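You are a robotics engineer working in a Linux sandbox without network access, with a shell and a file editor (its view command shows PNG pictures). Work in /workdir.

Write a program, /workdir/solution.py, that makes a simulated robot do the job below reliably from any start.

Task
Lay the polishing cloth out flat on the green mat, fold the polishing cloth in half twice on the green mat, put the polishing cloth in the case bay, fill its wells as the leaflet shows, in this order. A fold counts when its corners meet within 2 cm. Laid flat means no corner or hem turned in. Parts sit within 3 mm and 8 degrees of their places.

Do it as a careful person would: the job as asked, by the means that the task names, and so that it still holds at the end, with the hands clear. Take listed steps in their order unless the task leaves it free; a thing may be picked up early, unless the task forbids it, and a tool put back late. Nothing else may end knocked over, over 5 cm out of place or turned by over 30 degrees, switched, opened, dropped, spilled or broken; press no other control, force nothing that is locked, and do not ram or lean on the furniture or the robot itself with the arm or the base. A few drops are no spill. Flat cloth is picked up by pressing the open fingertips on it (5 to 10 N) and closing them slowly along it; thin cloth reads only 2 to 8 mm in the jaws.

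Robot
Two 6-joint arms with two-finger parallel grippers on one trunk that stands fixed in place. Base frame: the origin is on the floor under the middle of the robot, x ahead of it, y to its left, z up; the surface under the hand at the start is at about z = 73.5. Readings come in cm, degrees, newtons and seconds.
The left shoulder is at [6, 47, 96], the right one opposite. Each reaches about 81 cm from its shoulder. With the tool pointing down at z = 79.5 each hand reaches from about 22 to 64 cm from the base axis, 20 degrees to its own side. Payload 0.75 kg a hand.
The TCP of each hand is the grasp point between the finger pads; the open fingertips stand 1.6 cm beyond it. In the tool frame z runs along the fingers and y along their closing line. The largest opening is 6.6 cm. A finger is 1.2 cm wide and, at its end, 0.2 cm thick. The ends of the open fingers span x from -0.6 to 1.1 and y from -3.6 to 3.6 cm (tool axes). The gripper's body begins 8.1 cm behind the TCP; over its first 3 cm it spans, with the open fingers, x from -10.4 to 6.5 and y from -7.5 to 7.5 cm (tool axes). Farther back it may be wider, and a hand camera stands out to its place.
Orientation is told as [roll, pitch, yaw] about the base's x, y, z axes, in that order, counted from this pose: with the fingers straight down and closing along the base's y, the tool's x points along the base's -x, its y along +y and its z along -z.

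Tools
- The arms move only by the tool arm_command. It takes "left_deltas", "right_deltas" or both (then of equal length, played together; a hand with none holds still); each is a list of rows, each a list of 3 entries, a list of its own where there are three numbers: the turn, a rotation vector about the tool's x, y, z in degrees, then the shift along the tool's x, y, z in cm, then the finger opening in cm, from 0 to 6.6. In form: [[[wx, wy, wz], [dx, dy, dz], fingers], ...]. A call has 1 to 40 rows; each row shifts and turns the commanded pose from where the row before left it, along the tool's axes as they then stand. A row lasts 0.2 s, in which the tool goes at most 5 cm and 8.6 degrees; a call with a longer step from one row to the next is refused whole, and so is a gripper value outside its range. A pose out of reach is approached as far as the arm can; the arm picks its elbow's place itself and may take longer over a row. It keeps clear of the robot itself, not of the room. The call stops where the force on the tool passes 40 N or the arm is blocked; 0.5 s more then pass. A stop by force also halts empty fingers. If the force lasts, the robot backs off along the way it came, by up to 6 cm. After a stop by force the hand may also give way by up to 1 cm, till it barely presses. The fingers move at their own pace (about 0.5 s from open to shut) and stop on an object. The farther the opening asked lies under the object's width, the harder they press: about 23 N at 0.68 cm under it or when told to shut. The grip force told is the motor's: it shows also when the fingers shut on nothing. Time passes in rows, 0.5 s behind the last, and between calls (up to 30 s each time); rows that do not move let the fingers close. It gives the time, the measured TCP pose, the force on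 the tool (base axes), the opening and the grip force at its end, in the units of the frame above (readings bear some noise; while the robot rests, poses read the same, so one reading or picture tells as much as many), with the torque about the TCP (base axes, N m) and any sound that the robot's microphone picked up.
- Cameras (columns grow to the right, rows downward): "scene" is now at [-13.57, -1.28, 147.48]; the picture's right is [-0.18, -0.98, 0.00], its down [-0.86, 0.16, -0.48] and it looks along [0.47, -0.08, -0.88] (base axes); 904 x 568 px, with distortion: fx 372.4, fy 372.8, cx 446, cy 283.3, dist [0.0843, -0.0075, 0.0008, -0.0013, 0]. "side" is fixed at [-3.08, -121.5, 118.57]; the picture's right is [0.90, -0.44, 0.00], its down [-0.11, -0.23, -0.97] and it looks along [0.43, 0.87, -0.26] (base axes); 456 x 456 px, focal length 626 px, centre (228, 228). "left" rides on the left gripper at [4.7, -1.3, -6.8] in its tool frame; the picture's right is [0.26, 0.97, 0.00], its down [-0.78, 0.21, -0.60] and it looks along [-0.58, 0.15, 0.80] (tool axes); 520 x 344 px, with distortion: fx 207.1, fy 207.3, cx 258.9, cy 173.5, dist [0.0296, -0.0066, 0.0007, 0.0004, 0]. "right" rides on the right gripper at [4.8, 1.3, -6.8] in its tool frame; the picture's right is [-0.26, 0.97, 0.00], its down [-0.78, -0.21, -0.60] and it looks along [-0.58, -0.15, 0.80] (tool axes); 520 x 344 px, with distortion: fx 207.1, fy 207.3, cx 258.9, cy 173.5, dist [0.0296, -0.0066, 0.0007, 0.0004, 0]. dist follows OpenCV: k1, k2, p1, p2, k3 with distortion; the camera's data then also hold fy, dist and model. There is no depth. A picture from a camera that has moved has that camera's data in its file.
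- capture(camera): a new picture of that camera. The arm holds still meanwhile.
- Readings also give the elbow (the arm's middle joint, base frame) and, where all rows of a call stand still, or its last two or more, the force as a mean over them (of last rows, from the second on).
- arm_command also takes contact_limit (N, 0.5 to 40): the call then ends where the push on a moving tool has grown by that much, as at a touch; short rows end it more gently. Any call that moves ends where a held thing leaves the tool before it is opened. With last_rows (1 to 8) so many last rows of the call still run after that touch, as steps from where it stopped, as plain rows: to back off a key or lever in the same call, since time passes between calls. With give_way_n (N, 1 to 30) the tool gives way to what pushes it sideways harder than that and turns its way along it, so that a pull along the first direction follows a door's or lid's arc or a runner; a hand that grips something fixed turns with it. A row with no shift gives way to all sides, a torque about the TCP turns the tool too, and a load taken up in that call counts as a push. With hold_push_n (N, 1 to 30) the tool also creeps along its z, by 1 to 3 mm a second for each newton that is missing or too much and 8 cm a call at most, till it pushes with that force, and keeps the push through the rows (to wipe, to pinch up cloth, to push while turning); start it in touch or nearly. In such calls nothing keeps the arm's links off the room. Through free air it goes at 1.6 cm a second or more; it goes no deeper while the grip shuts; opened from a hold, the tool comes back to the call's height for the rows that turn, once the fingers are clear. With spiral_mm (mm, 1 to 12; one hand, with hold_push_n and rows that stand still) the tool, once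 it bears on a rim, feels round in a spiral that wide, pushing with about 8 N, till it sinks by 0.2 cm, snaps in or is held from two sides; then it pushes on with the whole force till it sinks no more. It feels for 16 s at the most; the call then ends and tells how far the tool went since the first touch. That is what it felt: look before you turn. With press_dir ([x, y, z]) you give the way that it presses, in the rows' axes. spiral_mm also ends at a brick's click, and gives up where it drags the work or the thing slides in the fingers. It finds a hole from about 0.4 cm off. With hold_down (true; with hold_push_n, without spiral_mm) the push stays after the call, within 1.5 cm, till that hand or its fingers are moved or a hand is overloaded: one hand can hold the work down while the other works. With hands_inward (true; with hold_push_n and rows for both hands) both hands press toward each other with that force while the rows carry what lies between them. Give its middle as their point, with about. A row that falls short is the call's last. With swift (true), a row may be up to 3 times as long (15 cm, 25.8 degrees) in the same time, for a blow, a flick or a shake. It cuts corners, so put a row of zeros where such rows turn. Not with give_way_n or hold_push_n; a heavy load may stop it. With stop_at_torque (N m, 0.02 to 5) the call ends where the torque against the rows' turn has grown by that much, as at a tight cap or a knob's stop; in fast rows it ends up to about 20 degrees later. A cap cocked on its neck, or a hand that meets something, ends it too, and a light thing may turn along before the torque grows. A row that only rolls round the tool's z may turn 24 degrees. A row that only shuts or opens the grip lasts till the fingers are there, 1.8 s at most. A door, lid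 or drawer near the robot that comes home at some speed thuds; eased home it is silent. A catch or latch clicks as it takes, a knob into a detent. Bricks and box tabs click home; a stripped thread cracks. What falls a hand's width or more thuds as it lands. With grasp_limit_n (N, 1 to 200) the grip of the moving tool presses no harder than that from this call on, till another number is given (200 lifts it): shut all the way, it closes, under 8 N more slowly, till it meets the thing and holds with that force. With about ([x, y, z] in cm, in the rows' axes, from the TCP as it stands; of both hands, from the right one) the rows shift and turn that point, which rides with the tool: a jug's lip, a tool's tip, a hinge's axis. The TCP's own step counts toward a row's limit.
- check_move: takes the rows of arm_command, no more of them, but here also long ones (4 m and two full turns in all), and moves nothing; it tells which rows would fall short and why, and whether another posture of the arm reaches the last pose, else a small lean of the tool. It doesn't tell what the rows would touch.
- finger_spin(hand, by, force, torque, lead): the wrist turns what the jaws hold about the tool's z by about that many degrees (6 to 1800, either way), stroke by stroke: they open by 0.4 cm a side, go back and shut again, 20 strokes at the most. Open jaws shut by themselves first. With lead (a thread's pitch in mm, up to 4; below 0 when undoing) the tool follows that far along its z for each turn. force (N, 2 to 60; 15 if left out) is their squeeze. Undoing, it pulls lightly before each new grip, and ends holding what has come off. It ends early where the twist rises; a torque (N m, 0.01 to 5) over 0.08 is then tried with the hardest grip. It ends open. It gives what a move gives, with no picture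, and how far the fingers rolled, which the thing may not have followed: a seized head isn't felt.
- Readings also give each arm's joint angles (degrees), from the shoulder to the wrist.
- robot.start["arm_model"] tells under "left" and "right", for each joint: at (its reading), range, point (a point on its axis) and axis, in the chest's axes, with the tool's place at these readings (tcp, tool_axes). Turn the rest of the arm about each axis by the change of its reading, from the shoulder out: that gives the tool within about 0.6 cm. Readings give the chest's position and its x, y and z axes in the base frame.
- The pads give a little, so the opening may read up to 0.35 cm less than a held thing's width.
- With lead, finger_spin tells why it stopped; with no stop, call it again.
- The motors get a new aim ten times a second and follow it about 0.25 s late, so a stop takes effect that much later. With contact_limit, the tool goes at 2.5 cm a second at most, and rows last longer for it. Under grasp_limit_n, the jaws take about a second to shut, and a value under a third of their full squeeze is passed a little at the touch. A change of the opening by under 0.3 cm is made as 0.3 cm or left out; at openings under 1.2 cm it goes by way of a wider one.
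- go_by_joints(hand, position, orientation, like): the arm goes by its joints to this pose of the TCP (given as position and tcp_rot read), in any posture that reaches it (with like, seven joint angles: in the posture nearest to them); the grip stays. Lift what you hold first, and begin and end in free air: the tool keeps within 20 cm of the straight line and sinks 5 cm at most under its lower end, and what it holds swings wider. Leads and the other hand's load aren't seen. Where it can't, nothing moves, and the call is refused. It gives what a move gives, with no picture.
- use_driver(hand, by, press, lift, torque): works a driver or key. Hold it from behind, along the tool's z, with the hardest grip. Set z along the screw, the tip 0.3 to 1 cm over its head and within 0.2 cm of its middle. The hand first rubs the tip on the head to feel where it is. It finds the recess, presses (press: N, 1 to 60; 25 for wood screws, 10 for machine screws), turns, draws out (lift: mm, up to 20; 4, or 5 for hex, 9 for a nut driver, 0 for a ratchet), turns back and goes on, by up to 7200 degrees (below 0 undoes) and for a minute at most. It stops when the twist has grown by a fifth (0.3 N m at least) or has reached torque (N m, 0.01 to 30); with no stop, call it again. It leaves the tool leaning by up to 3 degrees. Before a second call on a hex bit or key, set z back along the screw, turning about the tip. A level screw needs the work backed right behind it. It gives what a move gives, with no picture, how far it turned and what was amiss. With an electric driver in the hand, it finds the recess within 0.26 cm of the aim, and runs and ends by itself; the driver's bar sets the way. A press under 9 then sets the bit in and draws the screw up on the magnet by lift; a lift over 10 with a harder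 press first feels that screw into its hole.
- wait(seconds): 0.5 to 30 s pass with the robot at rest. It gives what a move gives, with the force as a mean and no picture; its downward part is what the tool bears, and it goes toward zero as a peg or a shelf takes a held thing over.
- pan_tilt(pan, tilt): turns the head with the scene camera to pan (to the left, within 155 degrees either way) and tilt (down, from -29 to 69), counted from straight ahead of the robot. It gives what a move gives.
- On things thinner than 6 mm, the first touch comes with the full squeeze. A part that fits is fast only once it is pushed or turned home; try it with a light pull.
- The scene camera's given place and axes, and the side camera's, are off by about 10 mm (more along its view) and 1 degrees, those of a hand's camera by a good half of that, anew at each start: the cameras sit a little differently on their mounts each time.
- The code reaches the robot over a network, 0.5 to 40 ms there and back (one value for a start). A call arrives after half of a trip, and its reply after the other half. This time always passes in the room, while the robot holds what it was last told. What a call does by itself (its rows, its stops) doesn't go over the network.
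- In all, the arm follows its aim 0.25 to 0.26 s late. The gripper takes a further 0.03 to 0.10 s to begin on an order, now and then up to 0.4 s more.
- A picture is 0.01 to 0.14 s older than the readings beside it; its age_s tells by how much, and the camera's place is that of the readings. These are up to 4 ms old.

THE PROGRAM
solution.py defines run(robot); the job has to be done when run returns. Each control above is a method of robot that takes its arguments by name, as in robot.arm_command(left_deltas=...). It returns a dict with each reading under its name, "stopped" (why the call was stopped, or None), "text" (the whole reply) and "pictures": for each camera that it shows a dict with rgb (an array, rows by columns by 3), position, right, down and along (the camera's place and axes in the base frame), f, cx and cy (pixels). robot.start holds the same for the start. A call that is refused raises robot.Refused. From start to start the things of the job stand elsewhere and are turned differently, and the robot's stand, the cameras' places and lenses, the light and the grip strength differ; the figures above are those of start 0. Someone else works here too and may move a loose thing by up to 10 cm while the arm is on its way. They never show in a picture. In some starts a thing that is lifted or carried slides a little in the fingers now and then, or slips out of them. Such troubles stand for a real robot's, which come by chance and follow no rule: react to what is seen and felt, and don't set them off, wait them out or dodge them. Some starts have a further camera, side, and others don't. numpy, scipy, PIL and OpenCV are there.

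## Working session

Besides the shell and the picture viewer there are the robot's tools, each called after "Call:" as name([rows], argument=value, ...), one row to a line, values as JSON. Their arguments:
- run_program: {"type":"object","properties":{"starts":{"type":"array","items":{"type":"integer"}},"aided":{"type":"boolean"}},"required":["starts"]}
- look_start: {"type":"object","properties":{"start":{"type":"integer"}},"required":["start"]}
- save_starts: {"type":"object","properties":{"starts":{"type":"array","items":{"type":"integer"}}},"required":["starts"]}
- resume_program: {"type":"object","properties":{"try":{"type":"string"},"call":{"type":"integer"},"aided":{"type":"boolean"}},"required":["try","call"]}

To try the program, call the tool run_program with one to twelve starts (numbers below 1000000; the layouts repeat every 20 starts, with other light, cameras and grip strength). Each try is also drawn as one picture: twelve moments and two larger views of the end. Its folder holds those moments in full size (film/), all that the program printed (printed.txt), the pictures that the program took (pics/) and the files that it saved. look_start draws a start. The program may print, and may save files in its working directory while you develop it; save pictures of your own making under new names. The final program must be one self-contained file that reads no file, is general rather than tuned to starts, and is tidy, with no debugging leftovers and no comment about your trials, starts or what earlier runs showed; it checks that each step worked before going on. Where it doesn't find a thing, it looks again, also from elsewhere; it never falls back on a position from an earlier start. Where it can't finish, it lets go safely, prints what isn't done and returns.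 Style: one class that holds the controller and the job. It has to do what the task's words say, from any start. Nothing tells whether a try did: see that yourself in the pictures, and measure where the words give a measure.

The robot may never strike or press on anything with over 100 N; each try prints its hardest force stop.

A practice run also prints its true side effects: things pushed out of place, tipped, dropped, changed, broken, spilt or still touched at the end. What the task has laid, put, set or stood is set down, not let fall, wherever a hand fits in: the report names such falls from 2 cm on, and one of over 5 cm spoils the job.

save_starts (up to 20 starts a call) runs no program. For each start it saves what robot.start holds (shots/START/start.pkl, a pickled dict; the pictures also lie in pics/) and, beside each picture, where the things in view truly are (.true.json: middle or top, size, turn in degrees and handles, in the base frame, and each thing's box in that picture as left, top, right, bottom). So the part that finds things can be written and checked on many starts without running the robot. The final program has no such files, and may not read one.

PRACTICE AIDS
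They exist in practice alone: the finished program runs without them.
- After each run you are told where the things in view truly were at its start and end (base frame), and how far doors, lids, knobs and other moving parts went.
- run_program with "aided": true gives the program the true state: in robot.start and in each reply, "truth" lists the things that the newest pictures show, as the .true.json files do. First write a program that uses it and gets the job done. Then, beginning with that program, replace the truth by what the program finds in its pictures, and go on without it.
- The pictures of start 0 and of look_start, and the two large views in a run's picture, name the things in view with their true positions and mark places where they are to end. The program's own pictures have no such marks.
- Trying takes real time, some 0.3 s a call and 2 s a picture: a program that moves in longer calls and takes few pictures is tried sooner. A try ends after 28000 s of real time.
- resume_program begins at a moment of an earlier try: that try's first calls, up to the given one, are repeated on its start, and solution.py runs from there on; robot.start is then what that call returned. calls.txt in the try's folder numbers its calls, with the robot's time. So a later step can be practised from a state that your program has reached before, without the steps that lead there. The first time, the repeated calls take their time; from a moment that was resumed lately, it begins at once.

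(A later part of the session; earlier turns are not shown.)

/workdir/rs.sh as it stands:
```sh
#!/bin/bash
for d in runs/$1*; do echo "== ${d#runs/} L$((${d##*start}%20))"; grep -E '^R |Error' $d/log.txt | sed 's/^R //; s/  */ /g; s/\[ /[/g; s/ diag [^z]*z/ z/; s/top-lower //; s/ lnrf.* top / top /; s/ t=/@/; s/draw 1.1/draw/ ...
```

Call:
run_program(starts=[560,562,564,567,568,570,571,572,573,575,576,578], aided=true)

```text
start 560: the program ran to its end; ended at 284 s after 235 calls; force stops 1, the hardest at 40 N; side effects: none; picture: runs/105_start560/film.png
truly, at the start (base frame, cm): polishing cloth middle [51.6, 38.3, 74.9], its own corners [[55.9, 45.3, 72.0], [48.5, 39.8, 73.6], [42.4, 30.1, 73.6], [62.6, 35.7, 73.6]], 27% lying open; green mat top [51.0, 6.0, 73.7], turned -90.0 degrees; case bay top [56.5, -25.0, 73.9], turned -90.0 degrees; lens spray middle [32.7, -27.9, 77.9], turned 76.0 degrees; dust blower middle [41.3, -27.1, 77.9], turned -83.0 degrees; swab tube middle [33.2, -17.2, 77.3], turned -169.0 degrees; dusting brush middle [42.0, -33.3, 77.1], turned -109.0 degrees; grease pot middle [41.3, -20.6, 75.3], turned 159.0 degrees; colour filter middle [36.6, -38.0, 75.1], turned -121.0 degrees; colour filter middle [49.3, -49.5, 75.1], turned 172.0 degrees; optics care case middle [56.5, -30.0, 74.7], turned -90.0 degrees; narrow copper plate middle [37.0, -49.5, 74.9], turned -90.0 degrees; wide copper plate middle [37.0, -54.5, 74.9], turned -90.0 degrees; plate rest middle [37.0, -58.5, 74.1], turned 0.0 degrees
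truly, at the end (base frame, cm): polishing cloth middle [55.7, -27.0, 74.4], its own corners [[61.8, -19.0, 74.3], [61.3, -19.6, 74.2], [61.5, -19.2, 74.0], [62.0, -19.2, 74.5]], 25% lying open; green mat top [51.0, 6.0, 73.7], turned -90.0 degrees; case bay top [56.5, -25.2, 73.9], turned -90.0 degrees; lens spray middle [32.7, -27.9, 77.9], turned 76.0 degrees; dust blower middle [41.3, -27.1, 77.9], turned -83.0 degrees; swab tube middle [33.2, -17.2, 77.3], turned -169.0 degrees; dusting brush middle [42.0, -33.3, 77.1], turned -109.0 degrees; grease pot middle [41.3, -20.6, 75.3], turned 159.0 degrees; colour filter middle [36.6, -38.0, 75.1], turned -121.0 degrees; colour filter middle [49.3, -49.5, 75.1], turned 172.0 degrees; narrow copper plate middle [37.0, -49.5, 74.9], turned -90.0 degrees; wide copper plate middle [37.0, -54.5, 74.9], turned -90.0 degrees; plate rest middle [37.0, -58.5, 74.1], turned 0.0 degrees; wide copper plate middle [37.0, -61.3, 74.9], turned -90.0 degrees; narrow copper plate middle [37.0, -66.7, 74.9], turned -90.0 degrees; lower cell frame middle [47.0, -60.0, 74.1], turned -90.0 degrees

start 562: the program ran to its end; ended at 268 s after 214 calls; force stops 1, the hardest at 40 N; side effects: none; picture: runs/105_start562/film.png
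truly, at the start (base frame, cm): polishing cloth middle [46.0, 44.3, 74.4], its own corners [[39.6, 51.6, 64.7], [42.0, 45.5, 73.6], [42.3, 31.7, 73.6], [53.0, 46.0, 73.8]], 24% lying open; green mat top [46.0, 11.0, 73.7], turned -90.0 degrees; case bay top [51.5, -20.0, 73.9], turned -90.0 degrees; lens spray middle [27.3, -31.9, 77.9], turned 96.0 degrees; dust blower middle [34.7, -25.3, 77.9], turned -6.0 degrees; swab tube middle [39.6, -44.9, 77.3], turned 174.0 degrees; dusting brush middle [33.4, -31.0, 77.1], turned 92.0 degrees; grease pot middle [27.3, -12.3, 75.3], turned -8.0 degrees; colour filter middle [34.8, -18.8, 75.1], turned -117.0 degrees; colour filter middle [34.9, -37.1, 75.1], turned 33.0 degrees; optics care case middle [51.5, -25.0, 74.7], turned -90.0 degrees; narrow copper plate middle [32.0, -44.5, 74.9], turned -90.0 degrees; wide copper plate middle [32.0, -49.5, 74.9], turned -90.0 degrees; plate rest middle [32.0, -53.5, 74.1], turned 0.0 degrees; leaflet middle [77.0, -18.2, 86.8], turned -90.0 degrees; lower cell frame middle [42.0, -55.0, 74.1], turned -90.0 degrees
truly, at the end (base frame, cm): polishing cloth middle [50.0, -21.9, 74.4], its own corners [[55.3, -13.4, 74.4], [55.3, -13.9, 74.2], [55.8, -13.9, 74.0], [55.2, -13.6, 74.8]], 25% lying open; green mat top [46.0, 11.0, 73.7], turned -90.0 degrees; case bay top [51.5, -20.1, 73.9], turned -90.0 degrees; lens spray middle [27.3, -31.9, 77.9], turned 96.0 degrees; dust blower middle [34.7, -25.3, 77.9], turned -6.0 degrees; swab tube middle [39.6, -44.9, 77.3], turned 174.0 degrees; dusting brush middle [33.4, -31.0, 77.1], turned 92.0 degrees; grease pot middle [27.3, -12.3, 75.3], turned -8.0 degrees; colour filter middle [34.8, -18.8, 75.1], turned -117.0 degrees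; colour filter middle [34.9, -37.1, 75.1], turned 33.0 degrees; wide copper plate middle [32.0, -49.5, 74.9], turned -90.0 degrees; narrow copper plate middle [32.0, -44.5, 74.9], turned -90.0 degrees; wide copper plate middle [32.0, -56.3, 74.9], turned -90.0 degrees; plate rest middle [32.0, -53.5, 74.1], turned 0.0 degrees; narrow copper plate middle [32.0, -61.7, 74.9], turned -90.0 degrees; lower cell frame middle [42.0, -55.0, 74.1], turned -90.0 degrees

start 564: the program ran to its end; ended at 219 s after 179 calls; force stops 1, the hardest at 40 N; side effects: none; picture: runs/105_start564/film.png
truly, at the start (base frame, cm): polishing cloth middle [50.0, 27.2, 75.3], its own corners [[50.8, 34.2, 73.6], [46.2, 26.8, 73.6], [49.2, 13.9, 73.8], [59.5, 32.4, 73.6]], 26% lying open; green mat top [51.0, 1.0, 73.7], turned -90.0 degrees; case bay top [56.5, -30.0, 73.9], turned -90.0 degrees; lens spray middle [31.9, -44.8, 77.9], turned -91.0 degrees; dust blower middle [39.4, -31.6, 77.9], turned 161.0 degrees; swab tube middle [41.1, -40.1, 77.3], turned 78.0 degrees; dusting brush middle [38.8, -25.9, 77.1], turned -176.0 degrees; grease pot middle [33.8, -20.1, 75.3], turned -129.0 degrees; colour filter middle [33.2, -39.1, 75.1], turned -27.0 degrees; colour filter middle [32.5, -31.4, 75.1], turned -113.0 degrees; optics care case middle [56.5, -35.0, 74.7], turned -90.0 degrees; narrow copper plate middle [37.0, -54.5, 74.9], turned -90.0 degrees
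truly, at the end (base frame, cm): polishing cloth middle [41.2, 4.0, 74.1], its own corners [[49.1, 17.0, 73.8], [48.5, -8.4, 73.8], [48.8, -8.7, 74.0], [48.5, 16.7, 74.7]], 48% lying open; green mat top [51.0, 1.0, 73.7], turned -90.0 degrees; case bay top [56.5, -30.0, 73.9], turned -90.0 degrees; lens spray middle [31.9, -44.8, 77.9], turned -91.0 degrees; dust blower middle [39.4, -31.6, 77.9], turned 161.0 degrees; swab tube middle [41.1, -40.1, 77.3], turned 78.0 degrees; dusting brush middle [38.8, -25.9, 77.1], turned -176.0 degrees; grease pot middle [33.8, -20.1, 75.3], turned -129.0 degrees; colour filter middle [33.2, -39.1, 75.1], turned -27.0 degrees; colour filter middle [32.5, -31.4, 75.1], turned -113.0 degrees; narrow copper plate middle [37.0, -54.5, 74.9], turned -90.0 degrees; wide copper plate middle [37.0, -59.5, 74.9], turned -90.0 degrees; plate rest middle [37.0, -63.5, 74.1], turned 0.0 degrees; wide copper plate middle [37.0, -66.3, 74.9], turned -90.0 degrees; narrow copper plate middle [37.0, -71.7, 74.9], turned -90.0 degrees; lower cell frame middle [47.0, -65.0, 74.1], turned -90.0 degrees

start 567: the program ran to its end; ended at 343 s after 283 calls; force stops 1, the hardest at 40 N; side effects: none; picture: runs/105_start567/film.png
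truly, at the start (base frame, cm): polishing cloth middle [44.8, 22.6, 75.2], its own corners [[48.9, 28.4, 74.7], [41.8, 24.7, 73.6], [36.3, 14.6, 73.8], [55.6, 21.6, 73.6]], 25% lying open; green mat top [51.0, -4.0, 73.7], turned -90.0 degrees; case bay top [56.5, -35.0, 73.9], turned -90.0 degrees; lens spray middle [33.5, -46.0, 77.9], turned -143.0 degrees; dust blower middle [41.6, -35.1, 77.9], turned -109.0 degrees; swab tube middle [30.6, -26.1, 77.3], turned -20.0 degrees; dusting brush middle [32.9, -50.8, 77.1], turned 14.0 degrees; grease pot middle [36.7, -27.6, 75.3], turned 53.0 degrees; colour filter middle [40.0, -41.1, 75.1], turned -78.0 degrees; colour filter middle [34.5, -39.5, 75.1], turned -114.0 degrees; optics care case middle [56.5, -40.0, 74.7], turned -90.0 degrees
truly, at the end (base frame, cm): polishing cloth middle [43.2, -4.0, 74.2], its own corners [[58.4, 10.4, 74.0], [53.8, -15.7, 73.8], [28.5, -18.9, 74.9], [28.8, 9.7, 73.6]], 85% lying open; green mat top [51.0, -4.0, 73.7], turned -90.0 degrees; case bay top [56.5, -35.0, 73.9], turned -90.0 degrees; lens spray middle [33.5, -46.0, 77.9], turned -143.0 degrees; dust blower middle [41.6, -35.1, 77.9], turned -109.0 degrees; swab tube middle [30.6, -26.1, 77.3], turned -20.0 degrees; dusting brush middle [32.9, -50.8, 77.1], turned 14.0 degrees; grease pot middle [36.7, -27.6, 75.3], turned 53.0 degrees; colour filter middle [40.0, -41.1, 75.1], turned -78.0 degrees; colour filter middle [34.5, -39.5, 75.1], turned -114.0 degrees; narrow copper plate middle [37.0, -59.5, 74.9], turned -90.0 degrees; wide copper plate middle [37.0, -64.5, 74.9], turned -90.0 degrees; plate rest middle [37.0, -68.5, 74.1], turned 0.0 degrees; wide copper plate middle [37.0, -71.3, 74.9], turned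 -90.0 degrees; narrow copper plate middle [37.0, -76.7, 74.9], turned -90.0 degrees; lower cell frame middle [47.0, -70.0, 74.1], turned -90.0 degrees

start 568: the program ran to its end; ended at 249 s after 208 calls; force stops 0; side effects: none; picture: runs/105_start568/film.png
truly, at the start (base frame, cm): polishing cloth middle [43.5, 29.1, 75.1], its own corners [[48.3, 34.5, 74.0], [40.3, 31.5, 73.6], [32.0, 20.9, 73.6], [55.7, 27.6, 73.6]], 31% lying open; green mat top [46.0, 1.0, 73.7], turned -90.0 degrees; case bay top [51.5, -30.0, 73.9], turned -90.0 degrees; lens spray middle [36.2, -36.2, 77.9], turned -44.0 degrees; dust blower middle [35.5, -45.2, 77.9], turned -137.0 degrees; swab tube middle [37.6, -53.6, 77.3], turned 157.0 degrees; dusting brush middle [30.1, -23.6, 77.1], turned -164.0 degrees; grease pot middle [35.0, -22.9, 75.3], turned 93.0 degrees; colour filter middle [29.3, -41.5, 75.1], turned 104.0 degrees; colour filter middle [33.7, -29.1, 75.1], turned -3.0 degrees; optics care case middle [51.5, -35.0, 74.7], turned -90.0 degrees; narrow copper plate middle [32.0, -54.5, 74.9], turned -90.0 degrees; wide copper plate middle [32.0, -59.5, 74.9], turned -90.0 degrees; plate rest middle [32.0, -63.5, 74.1], turned 0.0 degrees
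truly, at the end (base frame, cm): polishing cloth middle [39.5, 3.8, 74.1], its own corners [[47.3, 17.1, 73.8], [46.8, -8.7, 73.8], [47.0, -9.7, 74.3], [47.1, 17.1, 74.0]], 48% lying open; green mat top [46.0, 1.0, 73.7], turned -90.0 degrees; case bay top [51.5, -30.0, 73.9], turned -90.0 degrees; lens spray middle [36.2, -36.2, 77.9], turned -44.0 degrees; dust blower middle [35.5, -45.2, 77.9], turned -137.0 degrees; swab tube middle [37.6, -53.6, 77.3], turned 157.0 degrees; dusting brush middle [30.1, -23.6, 77.1], turned -164.0 degrees; grease pot middle [35.0, -22.9, 75.3], turned 93.0 degrees; colour filter middle [29.3, -41.5, 75.1], turned 104.0 degrees; colour filter middle [33.7, -29.1, 75.1], turned -3.0 degrees; narrow copper plate middle [32.0, -54.5, 74.9], turned -90.0 degrees; wide copper plate middle [32.0, -59.5, 74.9], turned -90.0 degrees; plate rest middle [32.0, -63.5, 74.1], turned 0.0 degrees; wide copper plate middle [32.0, -66.3, 74.9], turned -90.0 degrees; lower cell frame middle [42.0, -65.0, 74.1], turned -90.0 degrees; narrow copper plate middle [32.0, -71.7, 74.9], turned -90.0 degrees

start 570: the program ran to its end; ended at 258 s after 206 calls; force stops 0; side effects: none; picture: runs/105_start570/film.png
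truly, at the start (base frame, cm): polishing cloth middle [52.9, 33.4, 75.2], its own corners [[55.8, 40.5, 74.0], [49.8, 33.8, 73.6], [48.8, 22.7, 73.8], [61.7, 35.8, 73.6]], 23% lying open; green mat top [46.0, 11.0, 73.7], turned -90.0 degrees; case bay top [51.5, -20.0, 73.9], turned -90.0 degrees; lens spray middle [38.0, -10.2, 77.9], turned 1.0 degrees; dust blower middle [35.4, -16.2, 77.9], turned -95.0 degrees; swab tube middle [35.5, -36.8, 77.3], turned -8.0 degrees; dusting brush middle [28.3, -29.5, 77.1], turned -26.0 degrees; grease pot middle [29.6, -22.3, 75.3], turned -70.0 degrees; colour filter middle [34.3, -31.9, 75.1], turned 98.0 degrees; colour filter middle [28.8, -14.8, 75.1], turned 86.0 degrees; optics care case middle [51.5, -25.0, 74.7], turned -90.0 degrees; narrow copper plate middle [32.0, -44.5, 74.9], turned -90.0 degrees; wide copper plate middle [32.0, -49.5, 74.9], turned -90.0 degrees; leaflet middle [77.5, -18.4, 86.8], turned -89.0 degrees; plate rest middle [32.0, -53.5, 74.1], turned 0.0 degrees; lower cell frame middle [42.0, -55.0, 74.1], turned -90.0 degrees
truly, at the end (base frame, cm): polishing cloth middle [50.6, -21.5, 74.4], its own corners [[55.9, -12.8, 74.4], [55.8, -13.2, 74.2], [56.6, -13.9, 74.0], [58.0, -15.0, 74.7]], 26% lying open; green mat top [46.0, 11.0, 73.7], turned -90.0 degrees; case bay top [51.5, -20.2, 73.9], turned -90.0 degrees; lens spray middle [38.0, -10.2, 77.9], turned 1.0 degrees; dust blower middle [35.4, -16.2, 77.9], turned -95.0 degrees; swab tube middle [35.5, -36.8, 77.3], turned -8.0 degrees; dusting brush middle [28.3, -29.5, 77.1], turned -26.0 degrees; grease pot middle [29.6, -22.3, 75.3], turned -70.0 degrees; colour filter middle [34.3, -31.9, 75.1], turned 98.0 degrees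; colour filter middle [28.8, -14.8, 75.1], turned 86.0 degrees; narrow copper plate middle [32.0, -44.5, 74.9], turned -90.0 degrees; wide copper plate middle [32.0, -49.5, 74.9], turned -90.0 degrees; wide copper plate middle [32.0, -56.3, 74.9], turned -90.0 degrees; plate rest middle [32.0, -53.5, 74.1], turned 0.0 degrees; narrow copper plate middle [32.0, -61.7, 74.9], turned -90.0 degrees; lower cell frame middle [42.0, -55.0, 74.1], turned -90.0 degrees

start 571: the program ran to its end; ended at 332 s after 269 calls; force stops 0; side effects: none; picture: runs/105_start571/film.png
truly, at the start (base frame, cm): polishing cloth middle [51.0, 36.2, 75.2], its own corners [[56.2, 41.9, 74.3], [47.5, 38.7, 73.6], [40.8, 27.7, 73.9], [62.0, 33.3, 73.6]], 28% lying open; green mat top [51.0, 11.0, 73.7], turned -90.0 degrees; case bay top [56.5, -20.0, 73.9], turned -90.0 degrees; lens spray middle [39.2, -21.0, 77.9], turned -94.0 degrees; dust blower middle [41.4, -31.5, 77.9], turned 17.0 degrees; swab tube middle [43.1, -42.2, 77.3], turned -54.0 degrees; dusting brush middle [41.6, -13.8, 77.1], turned -69.0 degrees; grease pot middle [49.8, -44.0, 75.3], turned 5.0 degrees; colour filter middle [32.0, -37.3, 75.1], turned -30.0 degrees; colour filter middle [35.0, -28.4, 75.1], turned -117.0 degrees; optics care case middle [56.5, -25.0, 74.7], turned -90.0 degrees; narrow copper plate middle [37.0, -44.5, 74.9], turned -90.0 degrees; wide copper plate middle [37.0, -49.5, 74.9], turned -90.0 degrees; plate rest middle [37.0, -53.5, 74.1], turned 0.0 degrees; wide copper plate middle [37.0, -56.3, 74.9], turned -90.0 degrees
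truly, at the end (base frame, cm): polishing cloth middle [54.7, -21.8, 74.5], its own corners [[59.4, -12.8, 74.4], [59.4, -13.4, 74.2], [58.7, -12.4, 74.1], [61.1, -14.9, 74.3]], 25% lying open; green mat top [51.0, 11.0, 73.7], turned -90.0 degrees; case bay top [56.5, -20.5, 73.9], turned -90.0 degrees; lens spray middle [39.2, -21.0, 77.9], turned -94.0 degrees; dust blower middle [41.4, -31.5, 77.9], turned 17.0 degrees; swab tube middle [43.1, -42.2, 77.3], turned -54.0 degrees; dusting brush middle [41.6, -13.8, 77.1], turned -69.0 degrees; grease pot middle [49.8, -44.0, 75.3], turned 5.0 degrees; colour filter middle [32.0, -37.3, 75.1], turned -30.0 degrees; colour filter middle [35.0, -28.4, 75.1], turned -117.0 degrees; narrow copper plate middle [37.0, -44.5, 74.9], turned -90.0 degrees; wide copper plate middle [37.0, -49.5, 74.9], turned -90.0 degrees; wide copper plate middle [37.0, -56.3, 74.9], turned -90.0 degrees; plate rest middle [37.0, -53.5, 74.1], turned 0.0 degrees; narrow copper plate middle [37.0, -61.7, 74.9], turned -90.0 degrees; lower cell frame middle [47.0, -55.0, 74.1], turned -90.0 degrees

start 572: the program ran to its end; ended at 240 s after 202 calls; force stops 2, the hardest at 40 N; side effects: none; picture: runs/105_start572/film.png
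truly, at the start (base frame, cm): polishing cloth middle [50.8, 38.4, 75.1], its own corners [[52.9, 45.4, 74.0], [47.3, 39.9, 73.6], [49.0, 25.7, 73.8], [61.3, 42.4, 73.6]], 27% lying open; green mat top [51.0, 11.0, 73.7], turned -90.0 degrees; case bay top [56.5, -20.0, 73.9], turned -90.0 degrees; lens spray middle [41.3, -34.6, 77.9], turned -125.0 degrees; dust blower middle [42.2, -20.0, 77.9], turned -95.0 degrees; swab tube middle [50.9, -44.0, 77.3], turned -162.0 degrees; dusting brush middle [41.7, -12.5, 77.1], turned -78.0 degrees; grease pot middle [33.4, -24.7, 75.3], turned 11.0 degrees; colour filter middle [34.7, -33.0, 75.1], turned -140.0 degrees; colour filter middle [34.5, -16.0, 75.1], turned 169.0 degrees; optics care case middle [56.5, -25.0, 74.7], turned -90.0 degrees; narrow copper plate middle [37.0, -44.5, 74.9], turned -90.0 degrees; wide copper plate middle [37.0, -49.5, 74.9], turned -90.0 degrees; plate rest middle [37.0, -53.5, 74.1], turned 0.0 degrees; wide copper plate middle [37.0, -56.3, 74.9], turned -90.0 degrees; lower cell frame middle [47.0, -55.0, 74.1], turned -90.0 degrees
truly, at the end (base frame, cm): polishing cloth middle [41.1, 8.8, 74.1], its own corners [[48.5, 22.1, 73.8], [48.6, -3.6, 73.8], [49.0, -3.8, 73.9], [48.4, 21.9, 74.3]], 47% lying open; green mat top [51.0, 11.0, 73.7], turned -90.0 degrees; case bay top [56.5, -20.0, 73.9], turned -90.0 degrees; lens spray middle [41.3, -34.6, 77.9], turned -125.0 degrees; dust blower middle [42.2, -20.0, 77.9], turned -95.0 degrees; swab tube middle [50.9, -44.0, 77.3], turned -162.0 degrees; dusting brush middle [41.7, -12.5, 77.1], turned -78.0 degrees; grease pot middle [33.4, -24.7, 75.3], turned 11.0 degrees; colour filter middle [34.7, -33.0, 75.1], turned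 -140.0 degrees; colour filter middle [34.5, -16.0, 75.1], turned 169.0 degrees; wide copper plate middle [37.0, -49.5, 74.9], turned -90.0 degrees; narrow copper plate middle [37.0, -44.5, 74.9], turned -90.0 degrees; wide copper plate middle [37.0, -56.3, 74.9], turned -90.0 degrees; plate rest middle [37.0, -53.5, 74.1], turned 0.0 degrees; narrow copper plate middle [37.0, -61.7, 74.9], turned -90.0 degrees; lower cell frame middle [47.0, -55.0, 74.1], turned -90.0 degrees

start 573: the program ran to its end; ended at 287 s after 235 calls; force stops 0; side effects: none; picture: runs/105_start573/film.png
truly, at the start (base frame, cm): polishing cloth middle [50.3, 35.8, 75.2], its own corners [[53.8, 40.3, 74.3], [46.8, 37.6, 73.6], [42.0, 27.9, 73.8], [62.1, 34.9, 73.6]], 27% lying open; green mat top [51.0, 11.0, 73.7], turned -90.0 degrees; case bay top [56.5, -20.0, 73.9], turned -90.0 degrees; lens spray middle [37.1, -23.0, 77.9], turned 18.0 degrees; dust blower middle [42.6, -17.0, 77.9], turned 162.0 degrees; swab tube middle [53.9, -43.8, 77.3], turned -106.0 degrees; dusting brush middle [34.7, -36.2, 77.1], turned 60.0 degrees; grease pot middle [32.2, -12.0, 75.3], turned -5.0 degrees; colour filter middle [40.2, -37.9, 75.1], turned -55.0 degrees; colour filter middle [41.6, -10.9, 75.1], turned -88.0 degrees; optics care case middle [56.5, -25.0, 74.7], turned -90.0 degrees; narrow copper plate middle [37.0, -44.5, 74.9], turned -90.0 degrees; wide copper plate middle [37.0, -49.5, 74.9], turned -90.0 degrees
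truly, at the end (base frame, cm): polishing cloth middle [40.7, 8.0, 74.1], its own corners [[47.9, 21.1, 73.8], [47.6, -5.1, 73.8], [47.4, -5.5, 74.5], [47.9, 21.5, 74.3]], 47% lying open; green mat top [51.0, 11.0, 73.7], turned -90.0 degrees; case bay top [56.5, -20.0, 73.9], turned -90.0 degrees; lens spray middle [37.1, -23.0, 77.9], turned 18.0 degrees; dust blower middle [42.6, -17.0, 77.9], turned 162.0 degrees; swab tube middle [53.9, -43.8, 77.3], turned -106.0 degrees; dusting brush middle [34.7, -36.2, 77.1], turned 60.0 degrees; grease pot middle [32.2, -12.0, 75.3], turned -5.0 degrees; colour filter middle [40.2, -37.9, 75.1], turned -55.0 degrees; colour filter middle [41.6, -10.9, 75.1], turned -88.0 degrees; wide copper plate middle [37.0, -49.5, 74.9], turned -90.0 degrees; narrow copper plate middle [37.0, -44.5, 74.9], turned -90.0 degrees; wide copper plate middle [37.0, -56.3, 74.9], turned -90.0 degrees; plate rest middle [37.0, -53.5, 74.1], turned 0.0 degrees; narrow copper plate middle [37.0, -61.7, 74.9], turned -90.0 degrees; lower cell frame middle [47.0, -55.0, 74.1], turned -90.0 degrees

start 575: the program ran to its end; ended at 339 s after 264 calls; force stops 0; side effects: none; picture: runs/105_start575/film.png
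truly, at the start (base frame, cm): polishing cloth middle [54.4, 39.3, 75.1], its own corners [[57.9, 45.9, 74.3], [50.6, 40.5, 73.6], [47.6, 28.7, 73.8], [65.3, 40.9, 73.6]], 27% lying open; green mat top [51.0, 11.0, 73.7], turned -90.0 degrees; case bay top [56.5, -20.0, 73.9], turned -90.0 degrees; lens spray middle [41.5, -31.5, 77.9], turned 147.0 degrees; dust blower middle [34.7, -10.4, 77.9], turned 165.0 degrees; swab tube middle [37.0, -36.6, 77.3], turned 117.0 degrees; dusting brush middle [35.9, -29.3, 77.1], turned -43.0 degrees; grease pot middle [40.3, -17.7, 75.3], turned 22.0 degrees; colour filter middle [45.0, -45.2, 75.1], turned 88.0 degrees; colour filter middle [31.7, -20.9, 75.1], turned -53.0 degrees; optics care case middle [56.5, -25.0, 74.7], turned -90.0 degrees; narrow copper plate middle [37.0, -44.5, 74.9], turned -90.0 degrees
truly, at the end (base frame, cm): polishing cloth middle [56.1, -21.3, 75.0], its own corners [[62.3, -13.0, 74.1], [60.2, -13.5, 74.0], [58.9, -13.8, 74.0], [59.4, -12.9, 74.5]], 23% lying open; green mat top [51.0, 11.0, 73.7], turned -90.0 degrees; case bay top [56.5, -20.1, 73.9], turned -90.0 degrees; lens spray middle [41.5, -31.5, 77.9], turned 147.0 degrees; dust blower middle [34.7, -10.4, 77.9], turned 165.0 degrees; swab tube middle [37.0, -36.6, 77.3], turned 117.0 degrees; dusting brush middle [35.9, -29.3, 77.1], turned -43.0 degrees; grease pot middle [40.3, -17.7, 75.3], turned 22.0 degrees; colour filter middle [45.0, -45.2, 75.1], turned 88.0 degrees; colour filter middle [31.7, -20.9, 75.1], turned -53.0 degrees; narrow copper plate middle [37.0, -44.5, 74.9], turned -90.0 degrees; wide copper plate middle [37.0, -49.5, 74.9], turned -90.0 degrees; wide copper plate middle [37.0, -56.3, 74.9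], turned -90.0 degrees; plate rest middle [37.0, -53.5, 74.1], turned 0.0 degrees; narrow copper plate middle [37.0, -61.7, 74.9], turned -90.0 degrees; lower cell frame middle [47.0, -55.0, 74.1], turned -90.0 degrees

start 576: the program ran to its end; ended at 235 s after 188 calls; force stops 1, the hardest at 40 N; side effects: none; picture: runs/105_start576/film.png
truly, at the start (base frame, cm): polishing cloth middle [53.9, 31.5, 75.1], its own corners [[58.1, 37.3, 74.4], [50.8, 34.1, 73.6], [44.6, 22.0, 73.8], [65.3, 31.5, 73.6]], 29% lying open; green mat top [51.0, 6.0, 73.7], turned -90.0 degrees; case bay top [56.5, -25.0, 73.9], turned -90.0 degrees; lens spray middle [40.6, -23.8, 77.9], turned 167.0 degrees; dust blower middle [41.1, -33.0, 77.9], turned -13.0 degrees; swab tube middle [41.8, -40.3, 77.3], turned -88.0 degrees; dusting brush middle [33.5, -27.0, 77.1], turned 90.0 degrees; grease pot middle [31.8, -33.6, 75.3], turned 25.0 degrees; colour filter middle [59.1, -48.8, 75.1], turned -75.0 degrees; colour filter middle [41.3, -15.7, 75.1], turned 53.0 degrees; optics care case middle [56.5, -30.0, 74.7], turned -90.0 degrees; narrow copper plate middle [37.0, -49.5, 74.9], turned -90.0 degrees; wide copper plate middle [37.0, -54.5, 74.9], turned -90.0 degrees; plate rest middle [37.0, -58.5, 74.1], turned 0.0 degrees
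truly, at the end (base frame, cm): polishing cloth middle [40.6, 6.4, 74.1], its own corners [[47.9, 19.9, 73.8], [48.5, -5.8, 73.8], [48.8, -6.2, 74.3], [47.5, 19.8, 74.2]], 48% lying open; green mat top [51.0, 6.0, 73.7], turned -90.0 degrees; case bay top [56.5, -25.0, 73.9], turned -90.0 degrees; lens spray middle [40.6, -23.8, 77.9], turned 167.0 degrees; dust blower middle [41.1, -33.0, 77.9], turned -13.0 degrees; swab tube middle [41.8, -40.3, 77.3], turned -88.0 degrees; dusting brush middle [33.5, -27.0, 77.1], turned 90.0 degrees; grease pot middle [31.8, -33.6, 75.3], turned 25.0 degrees; colour filter middle [59.1, -48.8, 75.1], turned -75.0 degrees; colour filter middle [41.3, -15.7, 75.1], turned 53.0 degrees; narrow copper plate middle [37.0, -49.5, 74.9], turned -90.0 degrees; wide copper plate middle [37.0, -54.5, 74.9], turned -90.0 degrees; plate rest middle [37.0, -58.5, 74.1], turned 0.0 degrees; wide copper plate middle [37.0, -61.3, 74.9], turned -90.0 degrees; narrow copper plate middle [37.0, -66.7, 74.9], turned -90.0 degrees; lower cell frame middle [47.0, -60.0, 74.1], turned -90.0 degrees

start 578: the program ran to its end; ended at 254 s after 215 calls; force stops 1, the hardest at 40 N; side effects: none; picture: runs/105_start578/film.png
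truly, at the start (base frame, cm): polishing cloth middle [54.7, 29.1, 75.2], its own corners [[58.4, 35.3, 74.8], [51.5, 30.9, 73.6], [46.8, 17.5, 73.8], [65.4, 31.6, 73.6]], 29% lying open; green mat top [51.0, 1.0, 73.7], turned -90.0 degrees; case bay top [56.5, -30.0, 73.9], turned -90.0 degrees; lens spray middle [42.5, -37.4, 77.9], turned -29.0 degrees; dust blower middle [39.7, -30.0, 77.9], turned 77.0 degrees; swab tube middle [30.9, -32.7, 77.3], turned 176.0 degrees; dusting brush middle [33.3, -27.3, 77.1], turned 138.0 degrees; grease pot middle [33.4, -38.2, 75.3], turned -158.0 degrees; colour filter middle [34.6, -45.6, 75.1], turned -137.0 degrees; colour filter middle [37.0, -22.0, 75.1], turned 104.0 degrees; optics care case middle [56.5, -35.0, 74.7], turned -90.0 degrees; narrow copper plate middle [37.0, -54.5, 74.9], turned -90.0 degrees; wide copper plate middle [37.0, -59.5, 74.9], turned -90.0 degrees; plate rest middle [37.0, -63.5, 74.1], turned 0.0 degrees
truly, at the end (base frame, cm): polishing cloth middle [41.3, 3.7, 74.1], its own corners [[49.6, 16.0, 73.8], [47.9, -9.0, 73.8], [48.2, -9.8, 74.4], [49.4, 16.8, 74.1]], 47% lying open; green mat top [51.0, 1.0, 73.7], turned -90.0 degrees; case bay top [56.5, -30.0, 73.9], turned -90.0 degrees; lens spray middle [42.5, -37.4, 77.9], turned -29.0 degrees; dust blower middle [39.7, -30.0, 77.9], turned 77.0 degrees; swab tube middle [30.9, -32.7, 77.3], turned 176.0 degrees; dusting brush middle [33.3, -27.3, 77.1], turned 138.0 degrees; grease pot middle [33.4, -38.2, 75.3], turned -158.0 degrees; colour filter middle [34.6, -45.6, 75.1], turned -137.0 degrees; colour filter middle [37.0, -22.0, 75.1], turned 104.0 degrees; narrow copper plate middle [37.0, -54.5, 74.9], turned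 -90.0 degrees; wide copper plate middle [37.0, -59.5, 74.9], turned -90.0 degrees; plate rest middle [37.0, -63.5, 74.1], turned 0.0 degrees; wide copper plate middle [37.0, -66.3, 74.9], turned -90.0 degrees; narrow copper plate middle [37.0, -71.7, 74.9], turned -90.0 degrees; lower cell frame middle [47.0, -65.0, 74.1], turned -90.0 degrees
```

```bash
cd /workdir; cp -r src src_105; ./rs.sh 105 260
```

```text
== 105_start560 L0
draw; A@96/28.3; spread; flat True a865 top 1.0 over -0.2 #3; fold_once True a445 [15.1 30.1] w0.6@161; fold1 left [0.1 0.4 0.1] right [0.1 -0.4 0.6] hem [-3.6 0.2 0.3] sides [15.1 30.1] #4
fold_again True a232 [15.3 16.1] w1.7@236
square along [0.2 -0.4 -0.2 0.4] out [0.4 -0.1 0.1 -0.4] z [0.5 0.3 0.1 0.5] SPREAD 0.98 #5
stow_cloth True None@273
bay True [4.9 6.1] z [0.4 0.3 0.1 0.6] SPREAD 0.86
stops: force 1 left 0 short 0
== 105_start562 L2
draw; A@94/29.0; spread; flat True a878 top 0.6 over 0.2 #3; fold_once True a449 [15.3 30.2] w0.5@160; fold1 left [-0.1 0.2 0.4] right [0.4 -0.1 0.5] hem [0.8 -2.9 0.3] sides [15.3 30.2] #4
fold_again True a234 [15.4 15.9] w0.9@220
square along [0.1 -0.2 0.3 -0.2] out [0.5 -0.3 -0.6 0.4] z [0.5 0.3 0.1 0.8] SPREAD 1.39 #5
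stow_cloth True None@257
bay True [4. 6.7] z [0.5 0.3 0.1 0.9] SPREAD 1.04
stops: force 1 left 0 short 0
== 105_start564 L4
draw; A@96/26.4; spread; flat True a870 top 1.0 over -0.6 #3; fold_once True a442 [15.3 30. ] w0.5@162; fold1 left [-0.4 0.1 1. ] right [0.2 -0.3 0.1] hem [-3.5 3.3 0.4] sides [15.3 30. ] #4
fold_again False a416 [15.9 29.3] w5.3@215
stops: force 1 left 1 short 0
== 105_start567 L7
draw; A-fail@102/-; A-fail@161/-; A-fail@217/-; A-fail@229/-; A@283(b)/37.7; B@336/26.9;  if s.robot.clock>s.LIMIT and len(s.done)<1: raise RuntimeError('time')
RuntimeError: time
stops: force 1 left 0 short 0
== 105_start568 L8
draw; A@91/28.4; spread; pull; flat True a864 top 0.5 over -1.6 #4; fold_once True a448 [15.3 30.1] w0.5@184; fold1 left [0. 0.2 0.1] right [0.3 -0.4 0.6] hem [0.1 3. 0.3] sides [15.3 30.1] #5
fold_again False a420 [15.9 29.4] w4.2@245
stops: force 0 left 2 short 0
== 105_start570 L10
draw; A@96/28.6; spread; flat True a866 top 0.7 over 0.4 #3; fold_once True a445 [15.3 30.2] w0.5@158; fold1 left [0. 0. 0.5] right [0.3 -0.8 0.5] hem [0. -0.9 0.3] sides [15.3 30.2] #4
fold_again True a234 [15.5 15.9] w1.4@212
square along [0. -0. 0.6 -0.6] out [0.5 -0.1 -0.6 0.3] z [0.5 0.3 0.1 0.9] SPREAD 1.71 #5
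stow_cloth True None@248
bay True [5.5 6.9] z [0.5 0.3 0.1 0.8] SPREAD 3.06
stops: force 0 left 0 short 1
== 105_start571 L11
draw; A@94/27.6; spread; pull; pull; flat True a875 top 0.5 over -1.0 #5; fold_once True a430 [14.9 30.3] w0.5@214; fold1 left [-1.6 0.1 0. ] right [-0.3 0.6 0. ] hem [-3.7 -1.7 0.1] sides [14.9 30.3] #6
fold_again True a232 [15.6 16.3] w1.7@284
square along [0.3 -0.1 -0.9 0.7] out [0.3 -0.3 1. -1. ] z [0.5 0.3 0.1 0.5] SPREAD 2.63 #7
stow_cloth True None@321
bay True [3.5 7.4] z [0.5 0.3 0.2 0.4] SPREAD 3.47
stops: force 0 left 0 short 0
== 105_start572 L12
draw; A@99/27.9; spread; flat True a864 top 0.6 over 0.5 #3; fold_once True a442 [15.1 30.2] w0.5@171; fold1 left [0. 0.3 0.4] right [0.3 -0.2 0.1] hem [-3.4 -1.9 0.2] sides [15.1 30.2] #4
fold_again False a413 [15.9 29.1] w4.8@236
stops: force 2 left 0 short 0
== 105_start573 L13
draw; A@97/28.9; spread; pull; pull; flat True a865 top 0.9 over -1.7 #5; fold_once True a440 [15.3 30.3] w0.6@216; fold1 left [0.1 0.5 0.5] right [0.1 0.2 0.6] hem [-3.7 -3.4 0.4] sides [15.3 30.3] #6
fold_again False a411 [16.2 27.6] w3.5@283
stops: force 0 left 2 short 0
== 105_start575 L15
draw; A@96/26.5; spread; pull; pull; flat True a867 top 0.7 over -1.6 #5; fold_once True a443 [15.3 30.3] w0.6@233; fold1 left [0.1 0.2 0.4] right [0. 0.4 0. ] hem [-3.1 1.6 0.2] sides [15.3 30.3] #6
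fold_again True a227 [15.2 16.7] w2.6@289
square along [2.1 -0.3 -0.7 -1.1] out [0.1 -0.6 -0.8 1.3] z [0.1 0.2 0.1 0.3] SPREAD 3.32 #7
stow_cloth True None@328
bay True [3.8 7.1] z [0.2 0.1 0.1 0.6] SPREAD 3.49
stops: force 0 left 0 short 0
== 105_start576 L16
draw; A@94/27.8; spread; flat True a867 top 0.9 over -0.6 #3; fold_once True a444 [15.1 30.4] w0.5@162; fold1 left [0. 0.4 0.2] right [0.3 -0.4 0.6] hem [-3.7 0.5 0.3] sides [15.1 30.4] #4
fold_again False a418 [15.7 29.6] w4.7@231
stops: force 1 left 3 short 0
== 105_start578 L18
draw; A@91/28.1; spread; pull; flat True a871 top 0.7 over -0.4 #4; fold_once True a447 [15.1 30.3] w0.6@187; fold1 left [0. 0.7 0.2] right [0.2 -0.1 0.6] hem [-3.5 3.3 0.3] sides [15.1 30.3] #5
fold_again False a416 [15.5 29.2] w4.1@250
stops: force 1 left 0 short 0
```

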